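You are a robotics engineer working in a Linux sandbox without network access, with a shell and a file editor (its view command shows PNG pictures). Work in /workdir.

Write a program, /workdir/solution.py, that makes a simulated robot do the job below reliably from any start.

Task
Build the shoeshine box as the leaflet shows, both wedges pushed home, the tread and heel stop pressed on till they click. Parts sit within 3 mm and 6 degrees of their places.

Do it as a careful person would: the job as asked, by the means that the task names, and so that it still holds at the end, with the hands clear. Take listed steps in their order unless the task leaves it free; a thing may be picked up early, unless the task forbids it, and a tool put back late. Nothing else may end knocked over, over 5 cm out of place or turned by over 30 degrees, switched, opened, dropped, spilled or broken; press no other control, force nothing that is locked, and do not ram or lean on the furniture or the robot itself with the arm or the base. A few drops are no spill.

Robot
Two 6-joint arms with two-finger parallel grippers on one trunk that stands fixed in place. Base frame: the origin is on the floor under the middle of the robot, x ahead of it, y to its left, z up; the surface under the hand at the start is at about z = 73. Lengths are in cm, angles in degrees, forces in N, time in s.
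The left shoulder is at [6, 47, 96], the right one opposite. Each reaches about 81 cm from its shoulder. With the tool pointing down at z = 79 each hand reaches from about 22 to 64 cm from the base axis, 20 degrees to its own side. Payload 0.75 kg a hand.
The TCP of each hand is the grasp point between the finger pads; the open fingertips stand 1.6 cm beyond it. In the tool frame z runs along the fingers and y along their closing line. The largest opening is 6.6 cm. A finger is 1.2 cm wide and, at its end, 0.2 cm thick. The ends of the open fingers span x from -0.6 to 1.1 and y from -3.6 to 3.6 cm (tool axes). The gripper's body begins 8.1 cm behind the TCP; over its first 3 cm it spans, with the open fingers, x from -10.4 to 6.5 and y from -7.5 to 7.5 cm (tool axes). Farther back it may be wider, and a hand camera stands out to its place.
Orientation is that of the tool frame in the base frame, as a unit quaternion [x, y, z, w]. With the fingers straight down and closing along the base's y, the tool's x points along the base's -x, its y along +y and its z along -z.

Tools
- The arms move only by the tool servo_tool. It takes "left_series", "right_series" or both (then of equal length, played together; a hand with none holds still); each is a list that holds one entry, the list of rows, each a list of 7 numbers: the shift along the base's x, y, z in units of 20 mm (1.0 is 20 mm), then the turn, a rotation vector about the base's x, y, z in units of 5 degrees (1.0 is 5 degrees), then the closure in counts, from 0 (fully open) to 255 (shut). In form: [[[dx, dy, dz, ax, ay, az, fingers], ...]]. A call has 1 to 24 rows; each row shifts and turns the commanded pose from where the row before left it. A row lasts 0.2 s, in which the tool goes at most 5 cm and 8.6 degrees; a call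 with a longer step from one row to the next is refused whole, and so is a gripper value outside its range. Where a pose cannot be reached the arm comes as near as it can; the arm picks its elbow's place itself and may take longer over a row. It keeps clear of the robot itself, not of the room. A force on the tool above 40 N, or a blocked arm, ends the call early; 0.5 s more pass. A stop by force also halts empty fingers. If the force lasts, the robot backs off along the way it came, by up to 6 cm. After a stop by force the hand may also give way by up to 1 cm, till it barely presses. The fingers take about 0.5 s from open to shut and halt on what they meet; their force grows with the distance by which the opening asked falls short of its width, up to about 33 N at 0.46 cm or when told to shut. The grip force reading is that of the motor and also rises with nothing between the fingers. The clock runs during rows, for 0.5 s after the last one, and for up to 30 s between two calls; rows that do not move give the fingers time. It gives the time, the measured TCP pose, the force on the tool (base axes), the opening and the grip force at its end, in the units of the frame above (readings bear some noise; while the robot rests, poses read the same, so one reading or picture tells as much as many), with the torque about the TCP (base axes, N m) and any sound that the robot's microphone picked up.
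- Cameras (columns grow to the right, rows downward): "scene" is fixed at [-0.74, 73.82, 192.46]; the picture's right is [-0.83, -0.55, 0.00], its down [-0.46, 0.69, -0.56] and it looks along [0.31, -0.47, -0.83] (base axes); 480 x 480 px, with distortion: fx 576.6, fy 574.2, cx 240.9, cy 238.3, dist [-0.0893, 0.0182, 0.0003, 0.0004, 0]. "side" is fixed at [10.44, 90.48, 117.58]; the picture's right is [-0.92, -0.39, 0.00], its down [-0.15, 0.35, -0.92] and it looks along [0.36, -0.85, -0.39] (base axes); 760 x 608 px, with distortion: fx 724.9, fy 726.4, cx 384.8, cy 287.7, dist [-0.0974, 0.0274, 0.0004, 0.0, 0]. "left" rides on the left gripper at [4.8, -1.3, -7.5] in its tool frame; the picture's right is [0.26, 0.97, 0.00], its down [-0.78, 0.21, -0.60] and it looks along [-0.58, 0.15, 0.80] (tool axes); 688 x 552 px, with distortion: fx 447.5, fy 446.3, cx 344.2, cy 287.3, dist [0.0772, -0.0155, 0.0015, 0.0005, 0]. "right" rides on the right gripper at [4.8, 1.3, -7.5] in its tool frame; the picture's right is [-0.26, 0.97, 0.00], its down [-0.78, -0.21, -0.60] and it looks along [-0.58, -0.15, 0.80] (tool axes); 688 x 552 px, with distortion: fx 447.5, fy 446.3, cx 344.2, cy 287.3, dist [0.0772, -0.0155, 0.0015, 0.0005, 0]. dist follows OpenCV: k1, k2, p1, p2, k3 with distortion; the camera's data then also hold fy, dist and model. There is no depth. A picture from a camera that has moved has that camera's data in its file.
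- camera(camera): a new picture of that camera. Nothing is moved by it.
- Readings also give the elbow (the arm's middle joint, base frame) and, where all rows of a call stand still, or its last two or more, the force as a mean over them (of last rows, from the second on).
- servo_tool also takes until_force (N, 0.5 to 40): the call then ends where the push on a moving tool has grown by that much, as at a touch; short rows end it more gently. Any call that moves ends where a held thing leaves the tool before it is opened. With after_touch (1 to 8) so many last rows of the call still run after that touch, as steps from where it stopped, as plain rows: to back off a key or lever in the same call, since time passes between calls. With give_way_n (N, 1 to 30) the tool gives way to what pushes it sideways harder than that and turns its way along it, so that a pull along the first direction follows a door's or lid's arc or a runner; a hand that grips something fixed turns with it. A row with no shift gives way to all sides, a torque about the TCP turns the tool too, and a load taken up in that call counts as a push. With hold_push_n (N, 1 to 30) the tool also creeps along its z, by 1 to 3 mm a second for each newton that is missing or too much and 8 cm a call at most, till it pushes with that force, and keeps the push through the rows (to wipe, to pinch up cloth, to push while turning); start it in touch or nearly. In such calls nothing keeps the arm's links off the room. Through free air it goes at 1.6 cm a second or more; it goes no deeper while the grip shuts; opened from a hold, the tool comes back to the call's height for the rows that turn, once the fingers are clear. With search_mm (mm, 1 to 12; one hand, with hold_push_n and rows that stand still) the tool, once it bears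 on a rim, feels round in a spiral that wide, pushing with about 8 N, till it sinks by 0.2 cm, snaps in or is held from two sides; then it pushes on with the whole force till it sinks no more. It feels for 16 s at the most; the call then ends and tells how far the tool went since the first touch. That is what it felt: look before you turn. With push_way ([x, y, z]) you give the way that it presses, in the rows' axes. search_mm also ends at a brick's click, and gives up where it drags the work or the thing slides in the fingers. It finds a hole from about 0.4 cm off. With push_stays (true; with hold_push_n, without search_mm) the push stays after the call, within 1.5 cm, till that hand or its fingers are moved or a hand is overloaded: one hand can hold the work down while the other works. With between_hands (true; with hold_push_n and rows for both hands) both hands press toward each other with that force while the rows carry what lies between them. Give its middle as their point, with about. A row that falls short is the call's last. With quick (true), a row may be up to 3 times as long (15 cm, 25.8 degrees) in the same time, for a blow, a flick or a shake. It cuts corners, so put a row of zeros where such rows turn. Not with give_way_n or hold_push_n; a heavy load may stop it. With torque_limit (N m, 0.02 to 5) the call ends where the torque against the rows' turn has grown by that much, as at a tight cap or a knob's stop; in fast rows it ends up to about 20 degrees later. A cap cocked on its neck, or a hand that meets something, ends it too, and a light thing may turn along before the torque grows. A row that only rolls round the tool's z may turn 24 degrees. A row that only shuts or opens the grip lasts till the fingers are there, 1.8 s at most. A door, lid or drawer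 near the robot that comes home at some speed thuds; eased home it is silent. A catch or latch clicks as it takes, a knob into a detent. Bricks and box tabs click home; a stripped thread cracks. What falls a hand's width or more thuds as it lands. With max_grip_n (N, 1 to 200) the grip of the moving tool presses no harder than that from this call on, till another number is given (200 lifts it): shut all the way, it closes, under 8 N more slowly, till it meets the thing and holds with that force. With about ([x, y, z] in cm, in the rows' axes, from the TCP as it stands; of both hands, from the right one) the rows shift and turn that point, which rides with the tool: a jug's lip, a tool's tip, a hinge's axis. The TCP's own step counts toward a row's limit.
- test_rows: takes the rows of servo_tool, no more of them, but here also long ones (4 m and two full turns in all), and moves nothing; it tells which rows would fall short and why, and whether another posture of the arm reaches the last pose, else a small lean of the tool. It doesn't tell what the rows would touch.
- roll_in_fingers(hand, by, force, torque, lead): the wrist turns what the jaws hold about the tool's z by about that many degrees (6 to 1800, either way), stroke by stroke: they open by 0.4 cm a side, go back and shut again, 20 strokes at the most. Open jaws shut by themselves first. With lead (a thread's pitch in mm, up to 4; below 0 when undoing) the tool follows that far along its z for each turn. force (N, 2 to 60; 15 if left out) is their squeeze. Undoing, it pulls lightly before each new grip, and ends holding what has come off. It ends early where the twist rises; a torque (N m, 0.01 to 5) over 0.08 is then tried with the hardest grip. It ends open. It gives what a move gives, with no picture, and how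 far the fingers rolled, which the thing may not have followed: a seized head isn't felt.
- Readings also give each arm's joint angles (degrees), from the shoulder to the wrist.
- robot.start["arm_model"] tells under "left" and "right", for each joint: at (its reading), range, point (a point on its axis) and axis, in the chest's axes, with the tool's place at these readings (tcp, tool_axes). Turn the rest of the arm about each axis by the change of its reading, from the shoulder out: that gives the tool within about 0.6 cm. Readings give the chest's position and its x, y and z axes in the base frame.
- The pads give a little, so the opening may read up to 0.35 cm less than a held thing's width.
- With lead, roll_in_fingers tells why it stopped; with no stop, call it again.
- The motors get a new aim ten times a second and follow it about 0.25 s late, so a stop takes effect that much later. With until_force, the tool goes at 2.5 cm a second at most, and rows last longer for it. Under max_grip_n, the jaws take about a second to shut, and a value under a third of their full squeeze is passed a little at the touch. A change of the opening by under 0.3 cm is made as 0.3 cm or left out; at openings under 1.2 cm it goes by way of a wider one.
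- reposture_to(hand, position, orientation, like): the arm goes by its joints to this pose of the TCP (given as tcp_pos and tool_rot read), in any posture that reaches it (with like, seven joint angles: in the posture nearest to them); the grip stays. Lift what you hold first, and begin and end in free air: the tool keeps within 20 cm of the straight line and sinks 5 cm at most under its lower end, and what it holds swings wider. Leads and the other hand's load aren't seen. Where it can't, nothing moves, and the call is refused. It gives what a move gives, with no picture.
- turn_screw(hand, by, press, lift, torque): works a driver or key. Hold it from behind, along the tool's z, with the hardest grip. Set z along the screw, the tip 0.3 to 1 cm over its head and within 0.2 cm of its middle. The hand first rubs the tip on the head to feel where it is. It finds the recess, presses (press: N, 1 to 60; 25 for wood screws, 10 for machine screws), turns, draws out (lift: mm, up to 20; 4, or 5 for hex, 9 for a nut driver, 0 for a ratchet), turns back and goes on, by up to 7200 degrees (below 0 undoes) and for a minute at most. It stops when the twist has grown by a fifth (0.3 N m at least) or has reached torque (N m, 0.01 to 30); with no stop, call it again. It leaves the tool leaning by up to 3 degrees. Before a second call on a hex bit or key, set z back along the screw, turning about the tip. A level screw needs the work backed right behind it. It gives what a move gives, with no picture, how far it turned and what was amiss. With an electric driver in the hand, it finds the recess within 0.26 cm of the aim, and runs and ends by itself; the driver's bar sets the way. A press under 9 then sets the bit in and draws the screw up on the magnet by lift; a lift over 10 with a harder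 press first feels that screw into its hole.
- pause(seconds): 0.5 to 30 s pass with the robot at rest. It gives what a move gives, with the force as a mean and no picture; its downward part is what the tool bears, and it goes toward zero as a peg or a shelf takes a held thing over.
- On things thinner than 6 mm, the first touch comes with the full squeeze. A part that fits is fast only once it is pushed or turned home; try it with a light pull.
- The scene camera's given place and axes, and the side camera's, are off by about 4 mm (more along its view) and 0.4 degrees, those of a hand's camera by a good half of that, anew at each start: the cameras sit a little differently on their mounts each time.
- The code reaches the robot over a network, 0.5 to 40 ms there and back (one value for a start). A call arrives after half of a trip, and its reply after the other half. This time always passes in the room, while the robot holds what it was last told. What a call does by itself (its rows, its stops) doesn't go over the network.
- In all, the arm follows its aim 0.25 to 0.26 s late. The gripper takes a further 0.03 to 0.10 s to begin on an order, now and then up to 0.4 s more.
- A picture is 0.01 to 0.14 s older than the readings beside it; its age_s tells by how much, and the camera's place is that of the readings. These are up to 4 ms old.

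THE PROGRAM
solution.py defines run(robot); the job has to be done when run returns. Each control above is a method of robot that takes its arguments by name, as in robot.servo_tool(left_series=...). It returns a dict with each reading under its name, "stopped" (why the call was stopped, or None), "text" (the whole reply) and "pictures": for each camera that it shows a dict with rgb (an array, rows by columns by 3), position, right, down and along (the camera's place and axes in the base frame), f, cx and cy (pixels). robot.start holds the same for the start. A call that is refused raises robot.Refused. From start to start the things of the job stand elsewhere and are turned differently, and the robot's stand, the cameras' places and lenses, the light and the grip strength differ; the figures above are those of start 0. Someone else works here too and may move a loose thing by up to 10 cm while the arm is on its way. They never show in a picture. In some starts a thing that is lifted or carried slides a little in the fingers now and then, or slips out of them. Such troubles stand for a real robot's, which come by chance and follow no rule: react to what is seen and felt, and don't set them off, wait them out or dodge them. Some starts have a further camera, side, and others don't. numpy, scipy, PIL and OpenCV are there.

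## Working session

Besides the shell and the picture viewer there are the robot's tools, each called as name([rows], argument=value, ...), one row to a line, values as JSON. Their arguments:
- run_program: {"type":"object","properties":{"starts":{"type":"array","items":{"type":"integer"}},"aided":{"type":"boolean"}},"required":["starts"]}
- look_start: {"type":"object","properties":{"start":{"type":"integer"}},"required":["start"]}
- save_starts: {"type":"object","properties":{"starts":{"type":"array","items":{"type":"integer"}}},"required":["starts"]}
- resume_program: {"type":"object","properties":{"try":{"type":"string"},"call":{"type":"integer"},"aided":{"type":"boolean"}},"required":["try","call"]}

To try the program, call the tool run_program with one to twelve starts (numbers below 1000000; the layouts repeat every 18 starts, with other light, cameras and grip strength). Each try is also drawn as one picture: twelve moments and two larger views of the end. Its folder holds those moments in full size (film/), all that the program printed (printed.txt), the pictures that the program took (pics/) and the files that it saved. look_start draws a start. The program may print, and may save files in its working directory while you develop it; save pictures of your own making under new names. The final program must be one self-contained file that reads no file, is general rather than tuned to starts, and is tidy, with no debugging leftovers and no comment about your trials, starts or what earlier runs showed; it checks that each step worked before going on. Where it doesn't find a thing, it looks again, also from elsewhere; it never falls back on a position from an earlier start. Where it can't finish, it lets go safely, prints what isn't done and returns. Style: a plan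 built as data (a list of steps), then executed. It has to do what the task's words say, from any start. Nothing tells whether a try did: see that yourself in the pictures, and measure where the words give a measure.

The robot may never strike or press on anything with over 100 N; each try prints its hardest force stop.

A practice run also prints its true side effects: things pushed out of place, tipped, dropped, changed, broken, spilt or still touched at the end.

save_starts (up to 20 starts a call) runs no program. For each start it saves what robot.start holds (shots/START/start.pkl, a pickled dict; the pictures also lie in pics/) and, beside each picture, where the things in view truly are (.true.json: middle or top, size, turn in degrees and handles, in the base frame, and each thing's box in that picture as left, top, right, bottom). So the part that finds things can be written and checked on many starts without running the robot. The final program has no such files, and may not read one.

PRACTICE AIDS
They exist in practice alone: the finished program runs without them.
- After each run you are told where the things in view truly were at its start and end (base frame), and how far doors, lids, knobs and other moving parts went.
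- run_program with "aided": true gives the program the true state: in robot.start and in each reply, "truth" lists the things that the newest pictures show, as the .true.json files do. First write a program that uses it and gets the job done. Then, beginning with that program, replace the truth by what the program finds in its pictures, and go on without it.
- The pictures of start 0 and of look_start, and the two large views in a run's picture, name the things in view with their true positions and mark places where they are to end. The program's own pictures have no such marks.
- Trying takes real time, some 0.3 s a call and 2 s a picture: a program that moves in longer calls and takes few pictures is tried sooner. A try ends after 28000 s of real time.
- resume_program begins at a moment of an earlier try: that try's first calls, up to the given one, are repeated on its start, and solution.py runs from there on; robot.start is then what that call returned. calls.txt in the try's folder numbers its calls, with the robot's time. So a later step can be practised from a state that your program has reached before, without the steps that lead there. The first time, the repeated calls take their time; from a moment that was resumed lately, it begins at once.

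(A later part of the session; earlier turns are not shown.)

```bash
cd /workdir; python - <<'E'
p='src/55_making_room.py'; s=open(p).read()
i=s.index('def lying_on')
s=s[:i]+'''def lying_on(shop, thing):
    return [other for other in shop.loose() if other is not thing and other.middle[2] > thing.middle[2] + 0.2
            and gap_between([other], [thing]) < 0.3]


def taking_cost(shop, part, around):
    return min(transfer_costs(shop, arm, part.kind, part.pose, [LIFT * Z], around + [part])[0].min() for arm in shop.arms)


def hindrance(shop, part, waiting):
    """A loose neighbour that keeps the hands from a part, if there is one."""
    near = [other for other in shop.loose(*SMALL_KINDS, FOOTREST, BRIDGE)
            if other not in (part, *waiting) and gap_between([other], [part]) < 8]
    near.sort(key=lambda other: gap_between([other], [part]) + other.kind.reach / 5)
    for gone in [[other] for other in near] + [near]:
        if gone and np.isfinite(taking_cost(shop, part, shop.scene.but(part, *gone))):
            return gone[0]
    return None


def bring_within_reach(shop, part, pose, shifts, then=None, waiting=()):
    """Uncovers a part and moves it about till one grasp can bring it to a pose. Returns that transfer.

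    Given the things that will stand around then, this is done ahead of time, and the part has to leave its place.
    """
    if part in waiting:
        raise Trouble(f"the {part.kind.name} is hemmed in")
    for other in lying_on(shop, part):
        move_aside(shop, other, (*waiting, part))
    shop.inspect(part)
    must_move = then is not None
    for _ in range(6):
        around = shop.scene.but(part) if then is None else [thing for thing in then if thing is not part]
        direct = Transfer() if must_move else best_transfer(shop, part, pose, shifts, around)
        if direct.cost < EASY_ENOUGH:
            return direct
        cost, transfer, place = best_stop(shop, part, pose, shifts, around)
        note(" direct", direct.cost, "stop", cost, place is not None and place[:3, 3])
        if direct.cost < cost + 4:
            return direct
        if transfer:
            pick_up(shop, part, transfer, place)
            shop.set_down(transfer.arm, place)
            shop.inspect(part, 3)
            if then is not None:
                return None
            continue
        neighbour = hindrance(shop, part, waiting) if np.isinf(taking_cost(shop, part, shop.scene.but(part))) else None
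        push = None if neighbour and neighbour.kind.reach <= part.kind.reach else best_rake(shop, part)[1:]
        if push:
            rake(shop, part, *push)
            shop.inspect(part, 5)
            must_move = must_move and table_plan(shop.reserved)(part.skin).min() < 0.7
        elif neighbour:
            move_aside(shop, neighbour, (*waiting, part))
        else:
            break
    raise Trouble(f"no grasp takes the {part.kind.name} where it has to go")
'''
s=s.replace('''        after = min(transfer_costs(shop, arm, part.kind, moved[-1].pose, [LIFT * Z], others + moved[-1:])[0].min()
                    for arm in shop.arms)
''','''        after = taking_cost(shop, moved[-1], others) + 3 * (gap_between(moved[-1:], shop.reserved) < 2.7)
''')
s=s.replace("itertools.product(ways, (3, 5, 8))","itertools.product(ways, (1.5, 2.5, 4, 6, 9))")
open(p,'w').write(s)
p='src/60_assembly.py'; s=open(p).read()
s=s.replace('''np.arange(max(39, surroundings.edge + 17), 52), np.arange(-6, 10, 1.5), (84, 92, 100))''','''np.arange(max(41, surroundings.edge + 16.8), 52), np.arange(-4, 9), (86, 91, 96))''')
s=s.replace('''(((x - 38) / 2.7) ** 2 + ((y - 2.5) / 2.7) ** 2 + ((yaw - 92) / 8) ** 2 + 0.1 * np.arange(len(ways))
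                 + 40 * np.maximum(np.minimum(tight[:, 0] - 0.3, 1.0) - tight.min(1), 0) + 8 * np.maximum(2.5 - tight[:, -1], 0))''','''(((x - 38) / 2.7) ** 2 + ((y - 2.5) / 2.7) ** 2 + ((yaw - 91) / 5) ** 2 + max(0.8 * (x - 43) - y, 0) ** 2
                 + 0.1 * np.arange(len(ways)) + 2 * np.maximum(2 - tight[:, -1], 0) ** 2
                 + 40 * np.maximum(np.minimum(tight[:, 0] - 0.3, 1.0) - tight.min(1), 0))''')
s=s.replace('''            then = foreseen(shop, part)[2]
            now, later = (min(transfer_costs(shop, arm, part.kind, part.pose, [LIFT * Z], things)[0].min() for arm in shop.arms)
                          for things in (shop.scene.things, then + [part]))
            if later > now + 5:
                return part''','''            if taking_cost(shop, part, foreseen(shop, part)[2]) > min(taking_cost(shop, part, shop.scene.but(part)), 30) + 5:
                return part''')
open(p,'w').write(s)
E
cat > /tmp/dryall.sh <<'E'
timeout 570 python /tmp/dry.py "$1" > /tmp/d0.txt 2>&1 & timeout 570 python /tmp/dry.py "$2" > /tmp/d1.txt 2>&1; wait; cat /tmp/d0.txt /tmp/d1.txt
E
bash /tmp/dryall.sh "range(0,9)" "range(9,18)"
```

```text
0 t79 site 10 [42.  2.] 91, (inf|12), L:wedg 6, (inf|2), R:pill 1, (inf|2), R:pill 0, (inf|inf), RAKE heel, (inf|inf), RAKE heel, (inf|inf), RAKE heel, (inf|inf), RAKE heel, (inf|inf), RAKE heel, (inf|inf), RAKE heel, FAIL no grasp takes the heel stop where it has to go
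1 t36 site 9 [41.3  3. ] 91, (inf|12), R:brid 4, drag r 1/13, ||, L:end  2, L:end  0, L:side 1, L:side 0, L:divi 2, L:divi 2, R:brid 5, (inf|9), R:wedg 5, L:wedg 4, R:wedg 3, R:pill 2, R:pill 2, R:foot 7, (19|15), R:trea 19, (inf|6), R:heel 1, R:heel 5
2 t48 site 11 [41. -1.] 91, (inf|10), R:wedg 4, (inf|12), R:heel 8, (inf|9), R:brid 4, drag l 3/13, ||, L:end  4, L:end  0, L:side 2, L:side 0, L:divi 3, L:divi 2, R:brid 3, L:wedg 4, R:wedg 3, R:pill 1, R:pill 0, (inf|16), R:trea 12, R:foot 4, R:trea 4, R:heel 5
3 t34 site 35 [46.4 -1. ] 91, (inf|6), R:trea 1, (inf|9), L:brid 5, drag r 1/13, ||, L:end  12, L:end  1, (inf|9), L:side 1, R:side 8, L:side 1, L:divi 8, L:divi 3, L:brid 4, (inf|7), R:wedg 4, L:wedg 4, R:wedg 3, R:pill 2, R:pill 0, R:foot 3, R:trea 5, R:heel 12
4 t66 site 7 [41.  3.] 91, (inf|7), L:wedg 3, (inf|6), R:trea 1, (inf|inf), RAKE brid, (inf|10), L:brid 4, (inf|inf), RAKE foot, drag l 0/13, ||, L:end  4, L:end  0, L:side 1, L:side 2, L:divi 2, L:divi 2, L:brid 7, L:wedg 4, R:wedg 4, R:pill 2, R:pill 0, R:foot 3, R:trea 5, (inf|inf), FAIL no grasp takes the heel stop where it has to go
5 t172 site 8 [41.  2.] 91, (inf|inf), RAKE trea, (inf|18), R:trea 14, (inf|6), L:brid 4, (inf|6), L:brid 4, (inf|6), L:brid 4, (inf|6), L:brid 4, (inf|6), L:brid 4, (inf|6), L:brid 4, (inf|6), L:brid 4, (inf|6), L:brid 4, (inf|6), L:brid 4, (inf|6), L:brid 4, (inf|6), L:brid 4, FAIL the floor does not get to its site
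6 t53 site 8 [41.  3.] 91, (inf|9), L:brid 4, drag r 0/13, ||, L:end  3, L:end  0, L:side 1, L:side 0, L:divi 2, L:divi 2, L:brid 5, (inf|inf), RAKE wedg, (inf|inf), RAKE wedg, (inf|inf), FAIL no grasp takes the wedge where it has to go
7 t36 site 8 [42.  2.] 91, (inf|5), R:heel 0, (inf|8), R:trea 3, drag r 0/13, ||, L:end  5, L:end  0, L:side 2, L:side 1, L:divi 2, L:divi 2, L:brid 7, (inf|7), R:wedg 3, L:wedg 4, R:wedg 3, R:pill 2, R:pill 0, (inf|inf), FAIL no grasp takes the footrest where it has to go
8 t20 site 16 [41.3 -3. ] 96, (inf|7), R:brid 4, drag l 14/5, FAIL no hand can drag the floor
9 t52 site 7 [41.  5.] 91, (inf|6), R:trea 0, (inf|inf), RAKE brid, (inf|7), L:brid 4, drag l 0/13, ||, L:end  2, L:end  0, L:side 1, L:side 1, L:divi 2, L:divi 2, L:brid 4, (inf|7), R:wedg 3, L:wedg 4, R:wedg 3, R:pill 2, R:pill 2, R:foot 3, R:trea 6, R:heel 4
10 t142 site 9 [41.3  2. ] 91, (inf|5), R:trea 0, (inf|11), L:brid 7, drag r 0/13, ||, L:end  3, L:end  0, L:side 1, L:side 0, L:divi 2, L:divi 2, L:brid 2, (inf|inf), RAKE wedg, (inf|inf), RAKE wedg, (inf|45), R:wedg 5, (inf|10), R:wedg 6, L:wedg 4, R:wedg 4, R:pill 1, R:pill 3, R:foot 3, R:trea 5, (inf|45), R:heel 5, (inf|inf), RAKE heel, (inf|inf), RAKE heel, (inf|inf), RAKE heel, (inf|inf), RAKE heel, (inf|inf), RAKE heel, FAIL no grasp takes the heel stop where it has to go
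11 t55 site 11 [42. -1.] 91, (inf|1), R:pill 0, (inf|1), R:pill 0, (inf|4), R:trea 0, drag r 2/13, ||, L:end  4, L:end  0, L:side 2, L:side 0, L:divi 4, L:divi 2, R:brid 4, (inf|11), R:wedg 6, L:wedg 5, R:wedg 4, R:pill 1, R:pill 0, R:foot 3, R:trea 4, R:heel 5
12 t56 site 15 [41. -3.] 91, (inf|10), R:brid 5, drag r 0/13, ||, L:end  6, L:end  1, L:side 3, L:side 0, L:divi 7, L:divi 2, R:brid 5, (inf|9), R:wedg 5, L:wedg 4, R:wedg 4, R:pill 1, R:pill 0, (inf|8), R:foot 5, R:foot 2, R:trea 8, (inf|8), R:heel 3, R:heel 5
13 t25 site 20 [46.4  3. ] 91, (inf|1), R:pill 1, (inf|9), L:trea 2, (inf|inf), RAKE brid, (inf|inf), RAKE brid, (inf|inf), RAKE brid, (inf|inf), FAIL no grasp takes the bridge where it has to go
14 t113 site 8 [41.  5.] 91, (inf|11), L:wedg 8, (inf|6), R:trea 0, (inf|inf), RAKE brid, (inf|inf), RAKE brid, (inf|inf), RAKE brid, (inf|inf), RAKE brid, (inf|inf), RAKE brid, (inf|inf), RAKE brid, FAIL no grasp takes the bridge where it has to go
15 t53 site 9 [41.  2.] 91, (inf|8), L:wedg 4, (inf|2), R:pill 0, (inf|6), R:trea 1, (inf|inf), RAKE brid, (inf|9), R:brid 4, (inf|inf), RAKE foot, drag l 0/13, ||, L:end  3, L:end  0, L:side 1, L:side 0, L:divi 2, L:divi 2, L:brid 5, L:wedg 4, R:wedg 4, R:pill 1, R:pill 0, R:foot 3, R:trea 5, R:heel 6
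16 t49 site 8 [42.  0.] 91, (inf|7), R:heel 2, drag r 0/13, ||, L:end  6, L:end  0, L:side 2, L:side 0, L:divi 3, L:divi 2, (inf|16), R:brid 11, R:brid 3, (inf|13), R:wedg 9, L:wedg 4, (inf|inf), RAKE wedg, (inf|15), R:wedg 11, R:wedg 4, R:pill 1, R:pill 5, (inf|13), R:trea 9, R:foot 3, R:trea 4, R:heel 5
```

```bash
cd /workdir; cat > /tmp/g1.py <<'E'
exec(open('/workdir/dev/lab.py').read())
V=runviews('004_start17',ZERO)
ims=[]
for n,v in V.items():
    o=v.arms['left' if v.side=='right' else 'right']; c=carry(o.tool,[0,0,-7]); u,ok=v.project(c[None])
    d=np.linalg.norm(c-v.eye)
    if ok[0] and d<45: print(n,v.side,round(d),unit(carry(inverse(o.tool),v.eye)-[0,0,-7]),o.opening)
E
python /tmp/g1.py
```

```text
9 right 24 [ 0.18 -0.98 -0.06] 6.6
14 right 24 [ 0.18 -0.98 -0.06] 5.59
18 right 24 [ 0.18 -0.98 -0.05] 4.51
22 right 24 [ 0.18 -0.98 -0.05] 3.5
26 right 24 [ 0.18 -0.98 -0.05] 2.51
30 right 24 [ 0.18 -0.98 -0.05] 1.4
34 right 24 [ 0.19 -0.98 -0.05] 0.6
38 right 24 [ 0.19 -0.98 -0.05] 0.0
42 right 24 [ 0.19 -0.98 -0.05] 6.6
45 right 24 [ 0.82 -0.57 -0.08] 6.6
48 right 25 [ 0.98  0.17 -0.06] 6.6
52 right 24 [-0.57 -0.82 -0.09] 6.6
55 right 25 [-0.98 -0.16 -0.06] 6.6
123 right 26 [ 0.13 -0.96  0.25] 0.0
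125 right 26 [ 0.13 -0.96  0.25] 0.0
128 right 21 [-0.15 -0.99 -0.  ] 0.0
131 right 25 [ 0.11 -0.89  0.45] 0.0
166 right 26 [ 0.13 -0.97  0.23] 0.0
168 right 26 [ 0.13 -0.97  0.23] 0.0
171 right 21 [-0.15 -0.99 -0.02] 0.0
174 right 24 [ 0.12 -0.89  0.44] 0.0
209 left 20 [-0.05  0.93  0.35] 0.9
211 left 20 [-0.05  0.93  0.35] 0.9
214 left 20 [-0.73  0.57  0.38] 0.9
217 left 20 [-0.93 -0.13  0.35] 0.9
220 left 25 [-0.06  0.54  0.84] 0.9
248 left 19 [-0.07  0.95  0.3 ] 3.91
250 left 19 [-0.07  0.95  0.3 ] 3.91
253 left 20 [-0.75  0.56  0.36] 3.91
256 left 20 [-0.93 -0.13  0.35] 3.91
259 left 25 [-0.07  0.52  0.85] 3.91
286 left 21 [-0.06  0.94  0.34] 2.37
288 left 21 [-0.06  0.94  0.35] 2.37
291 left 21 [-0.75  0.56  0.36] 2.37
294 left 20 [-0.93 -0.13  0.34] 2.37
297 left 25 [-0.07  0.54  0.84] 2.37
324 left 20 [-0.06  0.94  0.35] 3.54
326 left 20 [-0.06  0.94  0.35] 3.54
329 left 20 [-0.76  0.56  0.33] 3.54
332 left 20 [-0.92 -0.13  0.36] 3.54
335 left 25 [-0.08  0.5   0.86] 3.52
```

```bash
cd /workdir; cat > /tmp/g1.py <<'E'
exec(open('/workdir/dev/lab.py').read())
c0,c1,pairs,poses=pickle.load(open('/tmp/cal17.pkl','rb'))
V=runviews('004_start17',linkages(c1))
ims=[]
for n in (48,55,9,38):
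    v=V[n]; o=v.arms['left']; im=cv2.resize((255*(v.rgb[...,::-1]/255)**.6).astype(np.uint8),None,fx=1.5,fy=1.5)
    fingers(v,im,1.5)
    for b in HAND_BALLS*(1,-1,1,1):
        c=carry(o.tool,b[:3]); u=v.project(c[None])[0][0]; r=447*b[3]/carry(inverse(v.pose),c)[2]
        cv2.circle(im,tuple(int(a*1.5) for a in u),int(r*1.5),(0,255,0),1)
    P=carry(o.tool,[(x,y,-8.1) for x in (-2,1.5) for y in np.linspace(-7.5,7.5,16)])
    for u in v.project(P)[0]: cv2.circle(im,tuple(int(a*1.5) for a in u),2,(0,0,255),-1)
    ims.append(crop(v,im,carry(o.tool,[0,0,-6]),220,1.5)[::-1,::-1])
sheet(ims,2)
E
python /tmp/g1.py
```

```text
(no output)
```

View /tmp/a.png

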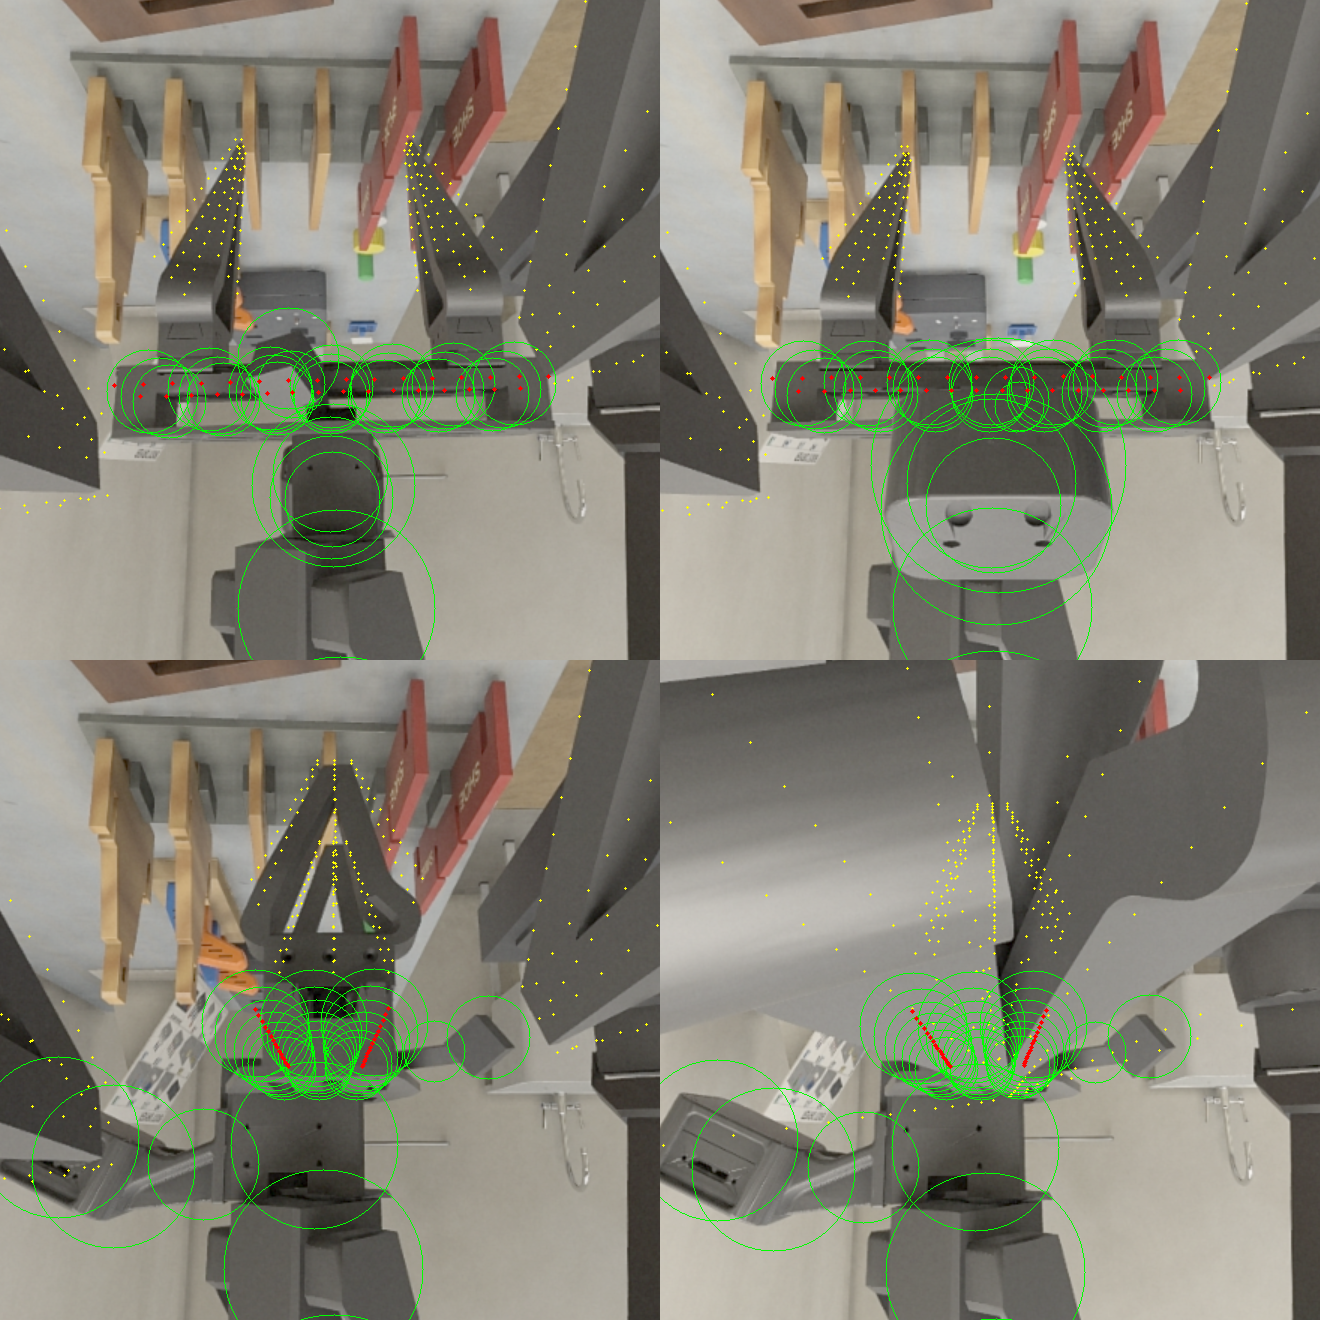

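```bash
cd /workdir; python - <<'E'
p='/tmp/dry.py'; s=open(p).read()
s=s.replace("for k in eval(sys.argv[1]):",'''def plot(shop,k):
    im=np.full((290,600,3),255,np.uint8); f=lambda P:np.c_[(55-P[:,1])*5,(72-P[:,0])*5].astype(np.int32)
    xs=72-np.arange(290)/5; ys=55-np.arange(600)/5; G=np.stack([*np.meshgrid(xs,ys,indexing='ij'),np.full((290,600),73.5)],-1)
    im[table_plan([],shop.scene.surroundings.top)(G)<0]=225; im[shop.scene.surroundings.distance(G)<0]=(200,200,240)
    for t in sorted(shop.scene.things,key=lambda t:t.middle[2]):
        c={'brown':(60,80,130),'red':(0,0,220),'tan':(80,170,220),'grey':(170,170,170),'black':(0,0,0),'brass':(0,220,220),None:(120,200,120)}[t.kind.colour]
        cv2.fillConvexPoly(im,cv2.convexHull(f(t.skin)),(250,180,180) if t.kind is FOOTREST else c)
    for t in shop.reserved[::3]: cv2.polylines(im,[cv2.convexHull(f(t.skin))],True,(255,0,0),1)
    cv2.putText(im,str(k),(5,20),0,.7,(0,0,0),2); cv2.rectangle(im,(0,0),(599,289),(0,0,0)); cv2.imwrite(f'/tmp/dry{k}.png',im)
    with open(f'/tmp/dry{k}.pkl','wb') as o: pickle.dump(([(t.kind.name,t.pose,t.seat is not None and [q is t.seat for q in SEATS[t.kind]].index(True)+1) for t in shop.scene.things],shop.site,[t.pose for t in shop.reserved]),o)
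def failed(k):
    shop=Dry(k); T,shop.site,R=pickle.load(open(f'/tmp/dry{k}.pkl','rb')); shop.reserved=[Thing(FLOOR,p) for p in R]
    shop.scene.things=[Thing(KINDS[n],p,SEATS[KINDS[n]][i-1] if i else None) for n,p,i in T]; return shop
for k in eval(sys.argv[1]):''')
s=s.replace("OUT.append('FAIL '+str(e))","OUT.append('FAIL '+str(e)); plot(shop,k)")
open(p,'w').write(s)
E
bash /tmp/dryall.sh "[0,4,6,7,8,5]" "[10,13,14,17]" | tail -1; python - <<'E'
import cv2,numpy as np
ims=[cv2.imread(f'/tmp/dry{s}.png') for s in (0,4,5,6,7,8,10,13,14)]
cv2.imwrite('/tmp/a.png',cv2.resize(np.vstack([np.hstack(ims[k:k+3]) for k in (0,3,6)]),None,fx=.85,fy=.85,interpolation=cv2.INTER_AREA))
E
```

```text
17 t84 site 8 [41.  4.] 91, (inf|44), R:wedg 3, (inf|7), R:wedg 4, (inf|12), L:wedg 7, (inf|inf), RAKE brid, (inf|11), R:brid 5, drag l 0/13, ||, L:end  3, L:end  0, L:side 1, L:side 2, L:divi 2, L:divi 2, L:brid 5, L:wedg 4, R:wedg 4, R:pill 2, R:pill 1, (inf|15), R:trea 10, R:foot 3, R:trea 5, R:heel 7
```

View /tmp/a.png

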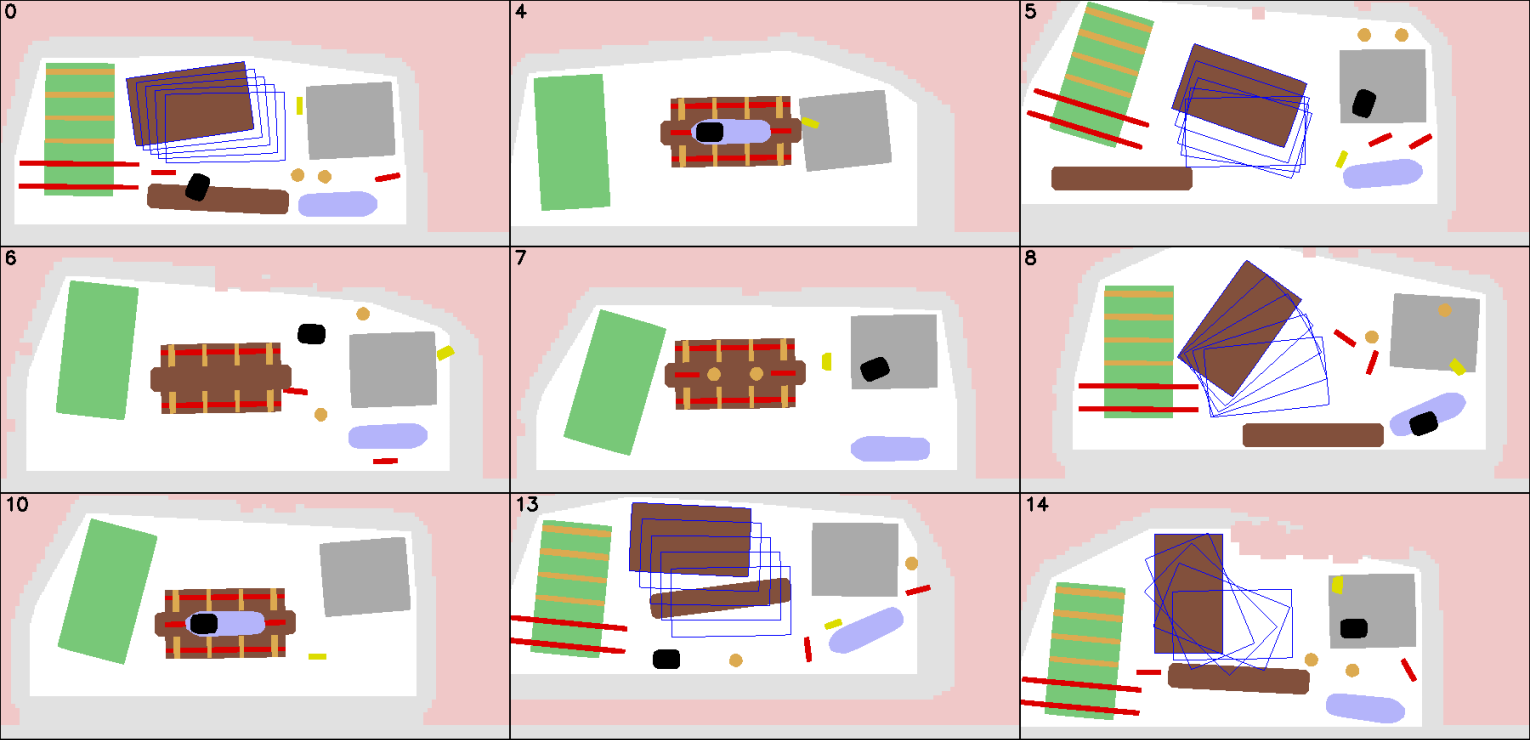

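```bash
cd /workdir; cat > /tmp/s4.py <<'E'
exec(open('/tmp/dry.py').read().split('for k in eval')[0])
def why(shop,arm,tools,opening,things):
    q=arm.solve(tools); st=strain(q)
    for t,qq,s in zip(tools,q,st):
        r=[round(float(shop.scene.room(arm,qq[None],opening,th)[0]),2) for th in ([],things)] if np.isfinite(qq).all() else None
        print('   z',t[:3,2],'x',t[:3,0],'q',qq.round(),'strain %.1f'%s,r)
for k,kind in ((0,HEEL),(4,HEEL),(10,HEEL),(6,WEDGE),(7,FOOTREST)):
    shop=failed(k); p=min(shop.loose(kind),key=lambda t:t.middle[0]); print(k,kind.name,p.middle,'up',p.pose[2,:3],'low %.2f'%p.skin[:,2].min(),'take',taking_cost(shop,p,shop.scene.but(p)),'alone',taking_cost(shop,p,[]))
    if k in (6,7):
        way=X; side=np.cross(Z,way); back=((p.skin-p.middle)@way).min()
        why(shop,shop.arms[1],np.array([pointing(turn(side, lean) @ -Z, sign * side, p.middle + way * (back - 1.9), 73.3) for lean in (0,15,30,45) for sign in (1, -1)]),6 if k==7 else 1.6,[p])
E
python /tmp/s4.py; python - <<'E'
import pickle
s=pickle.load(open('/workdir/shots/0/start.pkl','rb'))
print([j['range'] for j in s['arm_model']['right']['joints']] if 'joints' in s['arm_model']['right'] else s['arm_model']['right'])
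E
```

```text
0 heel stop [ 47.1  -15.49  74.14] up [ 0. -0. -1.] low 73.08 take 0.04576757929219349 alone 0.04576757929219349
4 heel stop [ 43.2  -15.61  75.53] up [-0.02  0.19 -0.98] low 74.36 take 4.882387397836324 alone 0.10877706143000987
10 heel stop [ 33.53 -19.69  74.06] up [ 0.  0. -1.] low 73.00 take 0.0 alone 0.0
6 wedge [ 21.48 -35.67  73.76] up [0. 0. 1.] low 72.98 take 3.1861667435169174 alone 3.1861667435169174
   z [ 0.  0. -1.] x [-1.  0.  0.] q [ 41.  11. 158.   0.  11.  41.] strain inf [-2.1, -2.1]
   z [ 0.  0. -1.] x [ 1. -0.  0.] q [  42.   10.  159.   -0.   11. -138.] strain inf [-1.8, -1.8]
   z [-0.26  0.   -0.97] x [-0.97  0.    0.26] q [ 31.  16. 149.  16.  29.  16.] strain 3.4 [-0.92, -0.92]
   z [-0.26  0.   -0.97] x [ 0.97  0.   -0.26] q [  32.   15.  150.   17.   29. -163.] strain 5.8 [-0.9, -0.9]
   z [-0.5   0.   -0.87] x [-0.87  0.    0.5 ] q [ 26.  24. 140.  18.  45.  10.] strain 0.8 [-0.38, -0.38]
   z [-0.5   0.   -0.87] x [ 0.87  0.   -0.5 ] q [  26.   23.  140.   18.   45. -170.] strain inf [0.3, 0.3]
   z [-0.71  0.   -0.71] x [-0.71  0.    0.71] q [ 22.  34. 130.  18.  60.   7.] strain 0.0 [-0.32, -0.32]
   z [-0.71  0.   -0.71] x [ 0.71  0.   -0.71] q [  22.   33.  131.   18.   60. -173.] strain inf [0.3, 0.0]
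7 footrest [ 24.35 -34.55  73.61] up [-0.  0.  1.] low 73.00 take inf alone inf
   z [ 0.  0. -1.] x [-1.  0.  0.] q [ 42.  12. 156.   0.  13.  42.] strain inf [-2.1, -2.1]
   z [ 0.  0. -1.] x [ 1. -0.  0.] q [  43.   11.  156.   -0.   13. -137.] strain inf [-1.8, -1.8]
   z [-0.26  0.   -0.97] x [-0.97  0.    0.26] q [ 33.  17. 147.  16.  30.  18.] strain 2.6 [-0.92, -0.92]
   z [-0.26  0.   -0.97] x [ 0.97  0.   -0.26] q [  34.   16.  148.   17.   30. -162.] strain 4.5 [-0.34, -0.34]
   z [-0.5   0.   -0.87] x [-0.87  0.    0.5 ] q [ 27.  25. 137.  18.  47.  11.] strain 0.5 [-0.01, -0.01]
   z [-0.5   0.   -0.87] x [ 0.87  0.   -0.5 ] q [  28.   24.  138.   19.   46. -169.] strain inf [0.3, 0.3]
   z [-0.71  0.   -0.71] x [-0.71  0.    0.71] q [ 24.  34. 128.  19.  62.   8.] strain 0.0 [-0.32, -0.32]
   z [-0.71  0.   -0.71] x [ 0.71  0.   -0.71] q [  24.   33.  129.   19.   62. -172.] strain inf [0.3, 0.3]
{'at': [63.0, 31.12, 0.0, 67.3, -0.01, 82.6, 62.68], 'range': [[-175.0, 175.0], [-104.0, 70.0], [0.0, 0.0], [2.0, 178.0], [-175.0, 175.0], [-105.0, 126.0], [-175.0, 175.0]], 'point': [[6.0, -47.0, -4.81], [6.0, -47.0, 0.0], [6.0, -47.0, 0.0], [15.35, -28.64, 22.61], [24.34, -11.02, 19.68], [28.83, -2.2, 18.21], [28.74, -2.37, 7.74]], 'axis': [[0.0, 0.0, 1.0], [-0.891, 0.454, 0.0], [0.0, 0.0, 0.0], [-0.891, 0.454, 0.0], [0.4491, 0.8814, -0.1464], [-0.891, 0.454, -0.0001], [-0.008, -0.0158, -0.9998]], 'slides': [False, False, False, False, False, False, False], 'tcp': [28.68, -2.52, -1.76], 'tool_axes': [[-1.0, -0.0048, 0.0072], [-0.0049, 0.9999, -0.0158], [-0.0072, -0.0158, -0.9998]]}
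```

```bash
cd /workdir; python - <<'E'
p='src/40_planning.py'; s=open(p).read()
s=s.replace('''    cost[lean > 75] = np.inf
''','''    cost[(lean > 75) | ((tools[..., 2, :3] @ LOW_SPOTS[:, :3].T - LOW_SPOTS[:, 3]).min(-1) + tools[..., 2, 3] < TABLE)] = np.inf
''')
s=s.replace('''FAR = 4.0
''','''FAR = 4.0
LOW_SPOTS = np.array([(-0.35, 0, TIP, 0.04), (0.8, 0, TIP, 0.04), (5.5, 0, -8.0, 1.85), (-9.6, 0, -11.2, 3.25)])
POKES = np.array([turn(Z, a) @ turn(Y, 180 - lean) @ turn(Z, roll)
                  for lean in (0, 15, 30, 45) for a in range(0, 360, 20 if lean else 360) for roll in range(0, 360, 20)])
''')
s=s.replace('''def vantages(''','''def best_poke(scene, arm, part, point, way, far, obstacle=None):
    """The cost and the pose with which shut fingertips best touch a part at a point, to push it far along a way."""
    corners = np.array([(x, y, 0) for x in (-0.57, 0.57) for y in (-0.2, 0.2)])
    ahead = (corners @ (way @ POKES).T).max(0)
    poses = frame(POKES, point - POKES @ (PAD[0], 0, TIP) - ahead[:, None] * way)
    starts, ends = shifted(poses, -1.2 * way), shifted(poses, far * way)
    q = arm.solve(np.stack([backed(starts), starts, ends, backed(ends)]))
    costs = strain(q).max(0) + 6 * (1 - POKES[..., 2] @ unit(0.7 * way - Z)) + np.abs(q[1] - arm.q).max(1) / 150
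    order = np.argsort(costs)[:np.isfinite(costs).sum()]
    for some in np.array_split(order, len(order) // 50 + 1) if len(order) else ():
        gap = np.minimum(scene.room(arm, q[:2, some], 0.0, scene.things), scene.room(arm, q[2:, some], 0.0, scene.but(part))).min(0)
        if obstacle is not None:
            gap = np.minimum(gap, ball_gap(bulk(arm, q[:, some]), obstacle).min(0) - 1)
        if gap.max() > 0.15:
            total = costs[some] + np.where(gap > 0.15, 12 * np.maximum(0.35 - gap, 0), np.inf)
            return total.min(), poses[some[total.argmin()]]
    return np.inf, None


def vantages(''')
open(p,'w').write(s)

p='src/55_making_room.py'; s=open(p).read()
i,j=s.index('def free_places'),s.index('def rough_costs')
s=s[:i]+'''def free_places(shop, part):
    """Poses in which a part can be put down safely and out of the way, and a cost for each."""
    kind, random, count = part.kind, np.random.default_rng(0), 12000
    others = shop.scene.but(part) + [ghost for ghost in shop.reserved if ghost.kind is not kind]
    rolls, dislike = np.array(PUT_DOWN.get(kind, [(0, 0)]))[random.integers(0, len(PUT_DOWN.get(kind, "0")), count)].T
    rests = {roll: kind.resting(turn(X, roll)) for roll in set(rolls)}
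    yaws = np.where(np.arange(count) % 2, random.uniform(0, 360, count), 90 * random.integers(0, 4, count))
    poses = at(*random.uniform((23, -50), (62, 45), (count, 2)).T, 0, yaws) @ np.array([rests[roll] for roll in rolls])
    points = carry(poses, np.vstack([kind.skin[::len(kind.skin) // 20 + 1], kind.hull[::len(kind.hull) // 24 + 1]]))
    gap, surroundings = table_plan(others)(points).min(1), shop.scene.surroundings
    kept = np.flatnonzero((gap > 1.3) & (table_plan([], surroundings.top)(points).min(1) > 0.3))[:500]
    kept = kept[surroundings.distance(points[kept]).min(1) > 1]
    stands = [Thing(kind, tray.pose @ at(-4.5, -4, 2.4, yaw)) for tray in shop.scene.of(TRAY) if kind is TREAD
              for yaw in (0, 20, 70, 90, 110, 160)]
    own = [thing.pose for thing in stands + shop.reserved if thing.kind is kind
           and gap_between([thing], [other for other in others if other.kind is not TRAY]) > 0.7]
    return (np.vstack([poses[kept], np.reshape(own, (-1, 4, 4))]),
            np.r_[dislike[kept] + 1.2 * np.maximum(4 - gap[kept], 0), np.zeros(len(own))])


'''+s[j:]
s=s.replace('''EASY_ENOUGH = 16
''','''EASY_ENOUGH = 16
PUT_DOWN = {HEEL: [(90, 0), (112, 2), (180, 0)], PILLAR: [(0, 0), (90, 5)], TREAD: [(0, 3)]}
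''')
s=s.replace('''    rolls, dislike = np.array(PUT_DOWN.get(kind, [(0, 0)]))[random.integers(0, len(PUT_DOWN.get(kind, "0")), count)].T
''','''    rolls, dislike = random.choice(PUT_DOWN.get(kind, [(0, 0)]), count).T
''')
s=s.replace("kept = [g for g in np.argsort(costs)[:30] if np.isfinite(costs[g])]","kept = [g for g in np.argsort(costs)[:70] if np.isfinite(costs[g])]")
i,j=s.index('def best_rake'),s.index('def lying_on')
s=s[:i]+'''def best_rake(shop, part):
    """The best straight push that brings a part into the open: arm, pose, shift, and the small parts in its way."""
    small = [other for other in shop.loose(*SMALL_KINDS) if other is not part and other not in lying_on(shop, part)]
    solid, firm = shop.scene.but(part, *small, *lying_on(shop, part)), table_plan([], shop.scene.surroundings.top)
    across = part.pose[:3, 1] if abs(part.pose[2, 1]) < 0.7 else part.pose[:3, 2]
    ways = [unit(across * (s, s, 0)) for s in (1, -1)] if part.kind.reach > 5 else turn(Z, np.arange(0, 360, 30)) @ X
    options, best = [], (np.inf,)
    for way, far in itertools.product(ways, (1.5, 2.2, 3, 4.5, 6, 9)):
        moved = [Thing(part.kind, shifted(part.pose, way * far * k / 3)) for k in (1, 2, 3)]
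        if gap_between(moved, solid) > min(0.5, gap_between([part], solid) - 0.1) and firm(moved[-1].middle) > 2:
            hit = [other for other in small if gap_between(moved, [other]) < min(0.5, gap_between([part], [other]) - 0.1)]
            short = Thing(part.kind, shifted(part.pose, way * (far - 0.6)))
            after = max(taking_cost(shop, there, solid + [other for other in small if other not in hit]) for there in (short, moved[-1]))
            options.append((after + far / 3 + 4 * len(hit), way, far, hit))
    for cost, way, far, hit in sorted(options, key=lambda option: option[0]):
        line = np.r_[part.middle[:2], part.skin[:, 2].min() + 0.6] - np.arange(part.kind.reach, 0, -0.05)[:, None] * way
        for arm in shop.arms if cost < best[0] else ():
            poke, pose = best_poke(shop.scene, arm, part, line[np.argmax(part.distance(line) < 0.1)], way, far)
            best = min(best, (cost + poke, arm, pose, way * far, hit), key=lambda option: option[0])
    return best[1:]


def rake(shop, part, arm, pose, shift):
    note(" rake", part.kind.name, arm.side, shift)
    start, riders = shifted(pose, -1.2 * unit(shift)), lying_on(shop, part)
    shop.rig.grip(arm, 0)
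    shop.travel(arm, backed(start))
    shop.rig.settle(arm, start, within=(0.2, 0.2, 0.12), step=0.7)
    shop.rig.slide(arm, shifted(pose, shift), 0.3)
    shop.rig.slide(arm, shifted(pose, shift - 0.8 * unit(shift)), 0.4)
    shop.rig.slide(arm, backed(arm.tool), 0.8)
    for thing in [part, *riders]:
        thing.pose = shifted(thing.pose, shift)
    shop.inspect(part, 5)


'''+s[j:]
i,j=s.index('def bring_within_reach'),len(s)
s=s[:i]+'''def loosen(shop, part, waiting=()):
    """Makes one move that helps the hands to get at a part: takes a neighbour away, or rakes the part out."""
    neighbour = hindrance(shop, part, waiting)
    push = None if neighbour and neighbour.kind.reach <= part.kind.reach else best_rake(shop, part)
    if push and not push[-1]:
        rake(shop, part, *push[:-1])
    elif push or neighbour:
        move_aside(shop, push[-1][0] if push else neighbour, (*waiting, part))
    else:
        raise Trouble(f"no hand gets at the {part.kind.name}")


def bring_within_reach(shop, part, pose, shifts, then=None, waiting=()):
    """Uncovers a part and moves it about till one grasp can bring it to a pose. Returns that transfer.

    Given the things that will stand around then, the part is only put in a good place for that.
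    """
    if part in waiting:
        raise Trouble(f"the {part.kind.name} is hemmed in")
    for other in lying_on(shop, part):
        move_aside(shop, other, (*waiting, part))
    shop.inspect(part)
    for _ in range(7):
        direct = Transfer() if then else best_transfer(shop, part, pose, shifts)
        if direct.cost < EASY_ENOUGH:
            return direct
        cost, transfer, place = best_stop(shop, part, pose, shifts, then or shop.scene.but(part))
        note(" direct", direct.cost, "stop", cost, place is not None and place[:3, 3])
        if direct.cost < cost + 4:
            return direct
        if not transfer:
            loosen(shop, part, waiting)
            continue
        pick_up(shop, part, transfer, place)
        shop.set_down(transfer.arm, place)
        shop.inspect(part, 3)
        if then:
            return None
    raise Trouble(f"no grasp takes the {part.kind.name} where it has to go")
'''
s=s.replace('''    near.sort(key=lambda other: gap_between([other], [part]) + other.kind.reach / 5)
    for gone in [[other] for other in near] + [near]:
        if gone and np.isfinite(taking_cost(shop, part, shop.scene.but(part, *gone))):''','''    near.sort(key=lambda other: gap_between([other], [part]) + other.kind.reach / 5)
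    now = min(taking_cost(shop, part, shop.scene.but(part)), 30)
    for gone in [[other] for other in near] + [near]:
        if gone and taking_cost(shop, part, shop.scene.but(part, *gone)) < now - 1:''')
open(p,'w').write(s)

p='src/60_assembly.py'; s=open(p).read()
i,j=s.index('def choose_site'),s.index('# ---------------------------------------------------------------- putting parts into their seats')
s=s[:i]+'''def best_drag(shop, floor, way, things):
    """The cost, arm and grasp for sliding the floor along a way by the strip beyond a slot, and how far that goes."""
    best = (np.inf, None, None, 0)
    for arm in shop.arms:
        along = np.maximum.accumulate(hold_costs(shop.scene, arm, STRIP_GRASPS, way[::2], [], things))
        costs = (along + 3 * np.arange(len(along))[::-1, None])[2:]
        last, g = np.unravel_index(costs.argmin(), costs.shape)
        best = min(best, (costs[last, g], arm, STRIP_GRASPS[g], 2 * last + 5), key=lambda option: option[0])
    return best


def bridge_lane(shop, site):
    """The best place for the bridge to wait, between the site and the robot."""
    fixed = table_plan(shop.scene.of(RACK, TRAY, SIDE))
    lanes = [Thing(BRIDGE, at(max(27.3, shop.scene.surroundings.edge + 3.3), y, TABLE, 90)) for y in site[1, 3] + np.arange(-12, 13)]
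    return min(lanes, key=lambda lane: abs(lane.middle[1] - site[1, 3]) / 4 + 20 * max(1.5 - fixed(lane.skin).min(), 0)
               + sum(part.kind.reach / 2 for part in shop.loose(*SMALL_KINDS, FOOTREST) if gap_between([part], [lane]) < 1))


def choose_site(shop):
    """Picks the place for the box, for easy reach and with few parts in the way. Returns the floor's way there."""
    floor, surroundings, solid = shop.needed(FLOOR)[0], shop.scene.surroundings, shop.scene.of(RACK, TRAY, SIDE, DIVIDER, END)
    fixed, rim, options = table_plan(solid), FLOOR.skin[FLOOR.skin[:, 2] > 1][::4], []
    loose = [(part.kind, part.skin[::len(part.kind.skin) // 40 + 1]) for part in shop.loose(*SMALL_KINDS, BRIDGE, FOOTREST)]
    nearest = max(41, surroundings.edge + 16.8)
    grid = itertools.product(np.arange(nearest, 50), np.arange(-4, 9), (86, 91, 96))
    for x, y, yaw in [(*floor.pose[:2, 3], heading(floor.pose) % 180), *grid]:
        ways = drags(floor.pose, at(x, y, TABLE, yaw))
        points = carry(ways, rim)
        tight = np.minimum(fixed(points), surroundings.distance(points) + 0.5).min(2)
        costs = (((x - 38) / 2.7) ** 2 + ((y - 2.5) / 2.7) ** 2 + ((yaw - 91) / 5) ** 2 + max(0.8 * (x - 43) - y, 0) ** 2
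                 + 2 * np.maximum(2 - tight[:, -1], 0) ** 2 + 3 * bool(options) + 0.1 * np.arange(len(ways))
                 + 40 * np.maximum(np.minimum(tight[:, 0] - 0.3, 1.0) - tight.min(1), 0))
        evicts = np.zeros(len(ways), bool)
        for kind, skin in loose:
            gaps = (np.abs(carry(inverse(ways), skin)[..., :2]) - FLOOR.half[:2]).max(-1).min(-1)
            crowded = (gaps.min(1) < np.minimum(gaps[:, 0] - 0.2, 0.8)) | (gaps[:, -1] < 1.2)
            if kind is BRIDGE:
                evicts = crowded = crowded | (abs(carry(inverse(ways[0, -1]), skin.mean(0))[1]) < 13.2)
                costs = costs + crowded * (2.5 + 40 * np.maximum(nearest - 9.7 - points[..., 0].min((1, 2)), 0) + 40 * (x < nearest))
            costs = costs + 1.5 * crowded
        options += zip(costs, ways, evicts)
    best = (np.inf,)
    for cost, way, evicts in sorted(options, key=lambda option: option[0])[:60]:
        if cost < best[0] - 1:
            moves = apart(way[0], way[-1])[0] + apart(way[0], way[-1])[1] > 1.5
            best = min(best, (cost + (best_drag(shop, floor, way, solid)[0] if moves else 0), way, evicts), key=lambda option: option[0])
    if np.isinf(best[0]):
        raise Trouble("no hand can drag the floor")
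    cost, way, evicts = best
    shop.site = at(*way[-1, :2, 3], TABLE, heading(way[-1]) % 180)
    shop.reserved = [Thing(FLOOR, pose) for pose in way] + [bridge_lane(shop, shop.site)] * int(evicts)
    note("site", cost, shop.site[:2, 3], heading(shop.site), "from", floor.pose[:2, 3], heading(floor.pose), "to", heading(way[-1]), evicts)
    return way


def in_the_way(shop, cleared):
    """The next loose part that has to be moved before the floor goes to its site, if any."""
    swept, beside = table_plan(shop.reserved[1:]), table_plan(shop.reserved[:1])
    for part in shop.loose(*SMALL_KINDS) + shop.loose(FOOTREST):
        gap = swept(part.skin).min()
        if gap < max(min(0.7, beside(part.skin).min() - 0.3), 0.1):
            return part
        if gap < 10 and part not in cleared and part.kind is not FOOTREST:
            cleared.append(part)
            if taking_cost(shop, part, foreseen(shop, part)[2]) > min(taking_cost(shop, part, shop.scene.but(part)), 30) + 3:
                return part
    return shop.needed(BRIDGE)[0] if shop.reserved[-1].kind is BRIDGE else None


def drag(shop, floor, way):
    cost, arm, grasp, count = best_drag(shop, floor, way, shop.scene.but(floor))
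    if np.isinf(cost):
        near = sorted(shop.loose(*SMALL_KINDS), key=lambda part: table_plan(shop.reserved)(part.middle))
        if not near:
            raise Trouble("no hand can drag the floor")
        return move_aside(shop, near[0])
    note(" drag", arm.side, cost, count, (floor.pose @ grasp.pose)[:3, 2:].T.ravel())
    shop.reach_for(arm, floor, grasp)
    poses = np.vstack([between(a, b, 0.6, 2) for a, b in zip(way, way[1:count])])
    shop.rig.follow(arm, arm.solve(poses @ inverse(way[0]) @ arm.tool), dwell=2)
    shop.let_go(arm)
    floor.pose = at(*floor.pose[:2, 3], TABLE, heading(floor.pose))
    shop.inspect(floor, 7)


def lay_floor(shop):
    """Clears a site that both hands reach well and drags the floor there."""
    floor, bridge, cleared = shop.needed(FLOOR)[0], shop.needed(BRIDGE)[0], []
    shop.inspect(floor)
    for _ in range(16):
        way = choose_site(shop)
        if taking_cost(shop, bridge, []) > 8:
            shop.inspect(bridge)
            loosen(shop, bridge)
        elif part := in_the_way(shop, cleared):
            move_aside(shop, part)
        elif sum(apart(way[0], way[-1])) > 1.5:
            drag(shop, floor, way)
        else:
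            floor.pose, floor.seat, shop.reserved = shop.site, SEATS[FLOOR][0], []
            return
    raise Trouble("the floor does not get to its site")


'''+s[j:]
open(p,'w').write(s)
p='src/50_workshop.py'; s=open(p).read()
s=s.replace("self.lens, self.white, self.site, self.reserved, self.cleared = {}, None, None, [], []","self.lens, self.white, self.site, self.reserved = {}, None, None, []")
open(p,'w').write(s)
p='/tmp/dry.py'; s=open(p).read()
s=s.replace("def inspect(s,*a): pass","""def inspect(s,t,*a):
        if t.kind is HEEL and .2<-t.pose[2,2]<.6:
            t.pose=at(*t.middle[:2],0,heading(t.pose))@HEEL.resting(turn(X,90*np.sign(t.pose[2,1])))""")
s=s.replace("""    elif w[0]=='site': OUT.append('site %.0f %s %.0f'%(w[1],w[2],w[3]))""","""    elif w[0]=='site':
        t='site %s %.0f'%(w[2].round(1),w[3])
        if t not in OUT: OUT.append(t); OUT.append('%.0f'%w[1])""")
open(p,'w').write(s)
E
bash /tmp/dryall.sh "[0,4,6,7,8,5]" "[10,13,14,17]"
```

```text
0 t57 site [41.  2.] 91, 9, RAKE brid, (inf|16), L:wedg 7, (inf|3), R:pill 1, (inf|3), R:pill 0, (inf|17), R:trea 12, drag l 0/13, ||, L:end  4, L:end  0, L:side 1, L:side 1, L:divi 2, L:divi 2, (inf|inf), FAIL no hand gets at the bridge
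4 t36 site [41.  3.] 91, 7, RAKE brid, site [41.  5.] 91, 8, (inf|7), L:wedg 3, (inf|7), R:trea 1, drag l 0/13, ||, L:end  2, L:end  0, L:side 1, L:side 2, L:divi 2, L:divi 2, (inf|inf), FAIL no hand gets at the bridge
6 t37 site [43.  2.] 96, 8, drag l 0/13, ||, L:end  5, L:end  0, L:side 1, L:side 0, L:divi 3, L:divi 2, (inf|inf), RAKE brid, L:brid 4, (inf|7), R:wedg 4, L:wedg 4, (inf|14), R:wedg 10, R:wedg 4, R:pill 2, R:pill 0, R:foot 3, R:trea 6, (inf|inf), FAIL no hand gets at the heel stop
7 t30 site [42.  2.] 91, 8, (inf|5), R:heel 0, (inf|8), R:trea 3, drag r 0/13, ||, L:end  5, L:end  0, L:side 2, L:side 1, L:divi 2, L:divi 2, L:brid 7, (inf|7), R:wedg 3, L:wedg 4, R:wedg 3, R:pill 2, R:pill 0, (inf|inf), RAKE foot, R:foot 6, R:trea 5, R:heel 5
8 t45 site [41.3 -4. ] 96, 26, (inf|9), R:brid 4, drag l 4/13, site [41.3 -2. ] 91, 9, drag r 0/13, ||, L:end  5, L:end  0, L:side 3, L:side 0, L:divi 5, L:divi 2, R:brid 7, (inf|49), R:wedg 9, (inf|15), R:wedg 9, L:wedg 6, R:wedg 3, R:pill 1, R:pill 0, (inf|5), R:trea 1, R:foot 3, R:trea 4, R:heel 6
5 t40 site [41.  2.] 91, 9, (inf|inf), RAKE trea, (inf|19), R:trea 14, (inf|6), L:brid 4, site [41.  2.] 86, 6, drag l 0/13, ||, L:end  3, L:end  0, L:side 2, L:side 0, L:divi 2, L:divi 2, L:brid 2, (inf|10), R:wedg 5, L:wedg 5, R:wedg 3, R:pill 2, R:pill 1, R:foot 3, R:trea 4, (inf|16), R:heel 8, R:heel 5
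10 t35 site [43.3  2. ] 91, 7, drag l 0/13, ||, L:end  6, L:end  0, L:side 2, L:side 0, L:divi 2, L:divi 2, (inf|6), R:trea 0, (inf|inf), RAKE brid, L:brid 3, (inf|7), R:wedg 4, L:wedg 4, R:wedg 7, R:pill 2, R:pill 3, R:foot 3, R:trea 5, (inf|44), R:heel 4, (inf|42), R:heel 2, (inf|13), R:heel 5, R:heel 5
13 t3 FAIL no hand can drag the floor
14 t62 site [41.  5.] 86, 15, RAKE brid, site [43.  0.] 96, 21, (inf|12), L:wedg 8, (inf|5), R:trea 0, drag l 9/9, site [41.  4.] 91, 5, drag l 0/13, ||, L:end  3, L:end  0, L:side 2, (inf|12), L:side 11, L:side 0, L:divi 2, L:divi 2, (inf|inf), FAIL no hand gets at the bridge
17 t39 site [41.  7.] 91, 7, RAKE brid, (inf|43), R:wedg 3, site [41.  4.] 91, 6, (inf|13), L:wedg 6, drag l 0/13, ||, L:end  3, L:end  0, L:side 1, L:side 2, L:divi 2, L:divi 2, (inf|inf), FAIL no hand gets at the bridge
```

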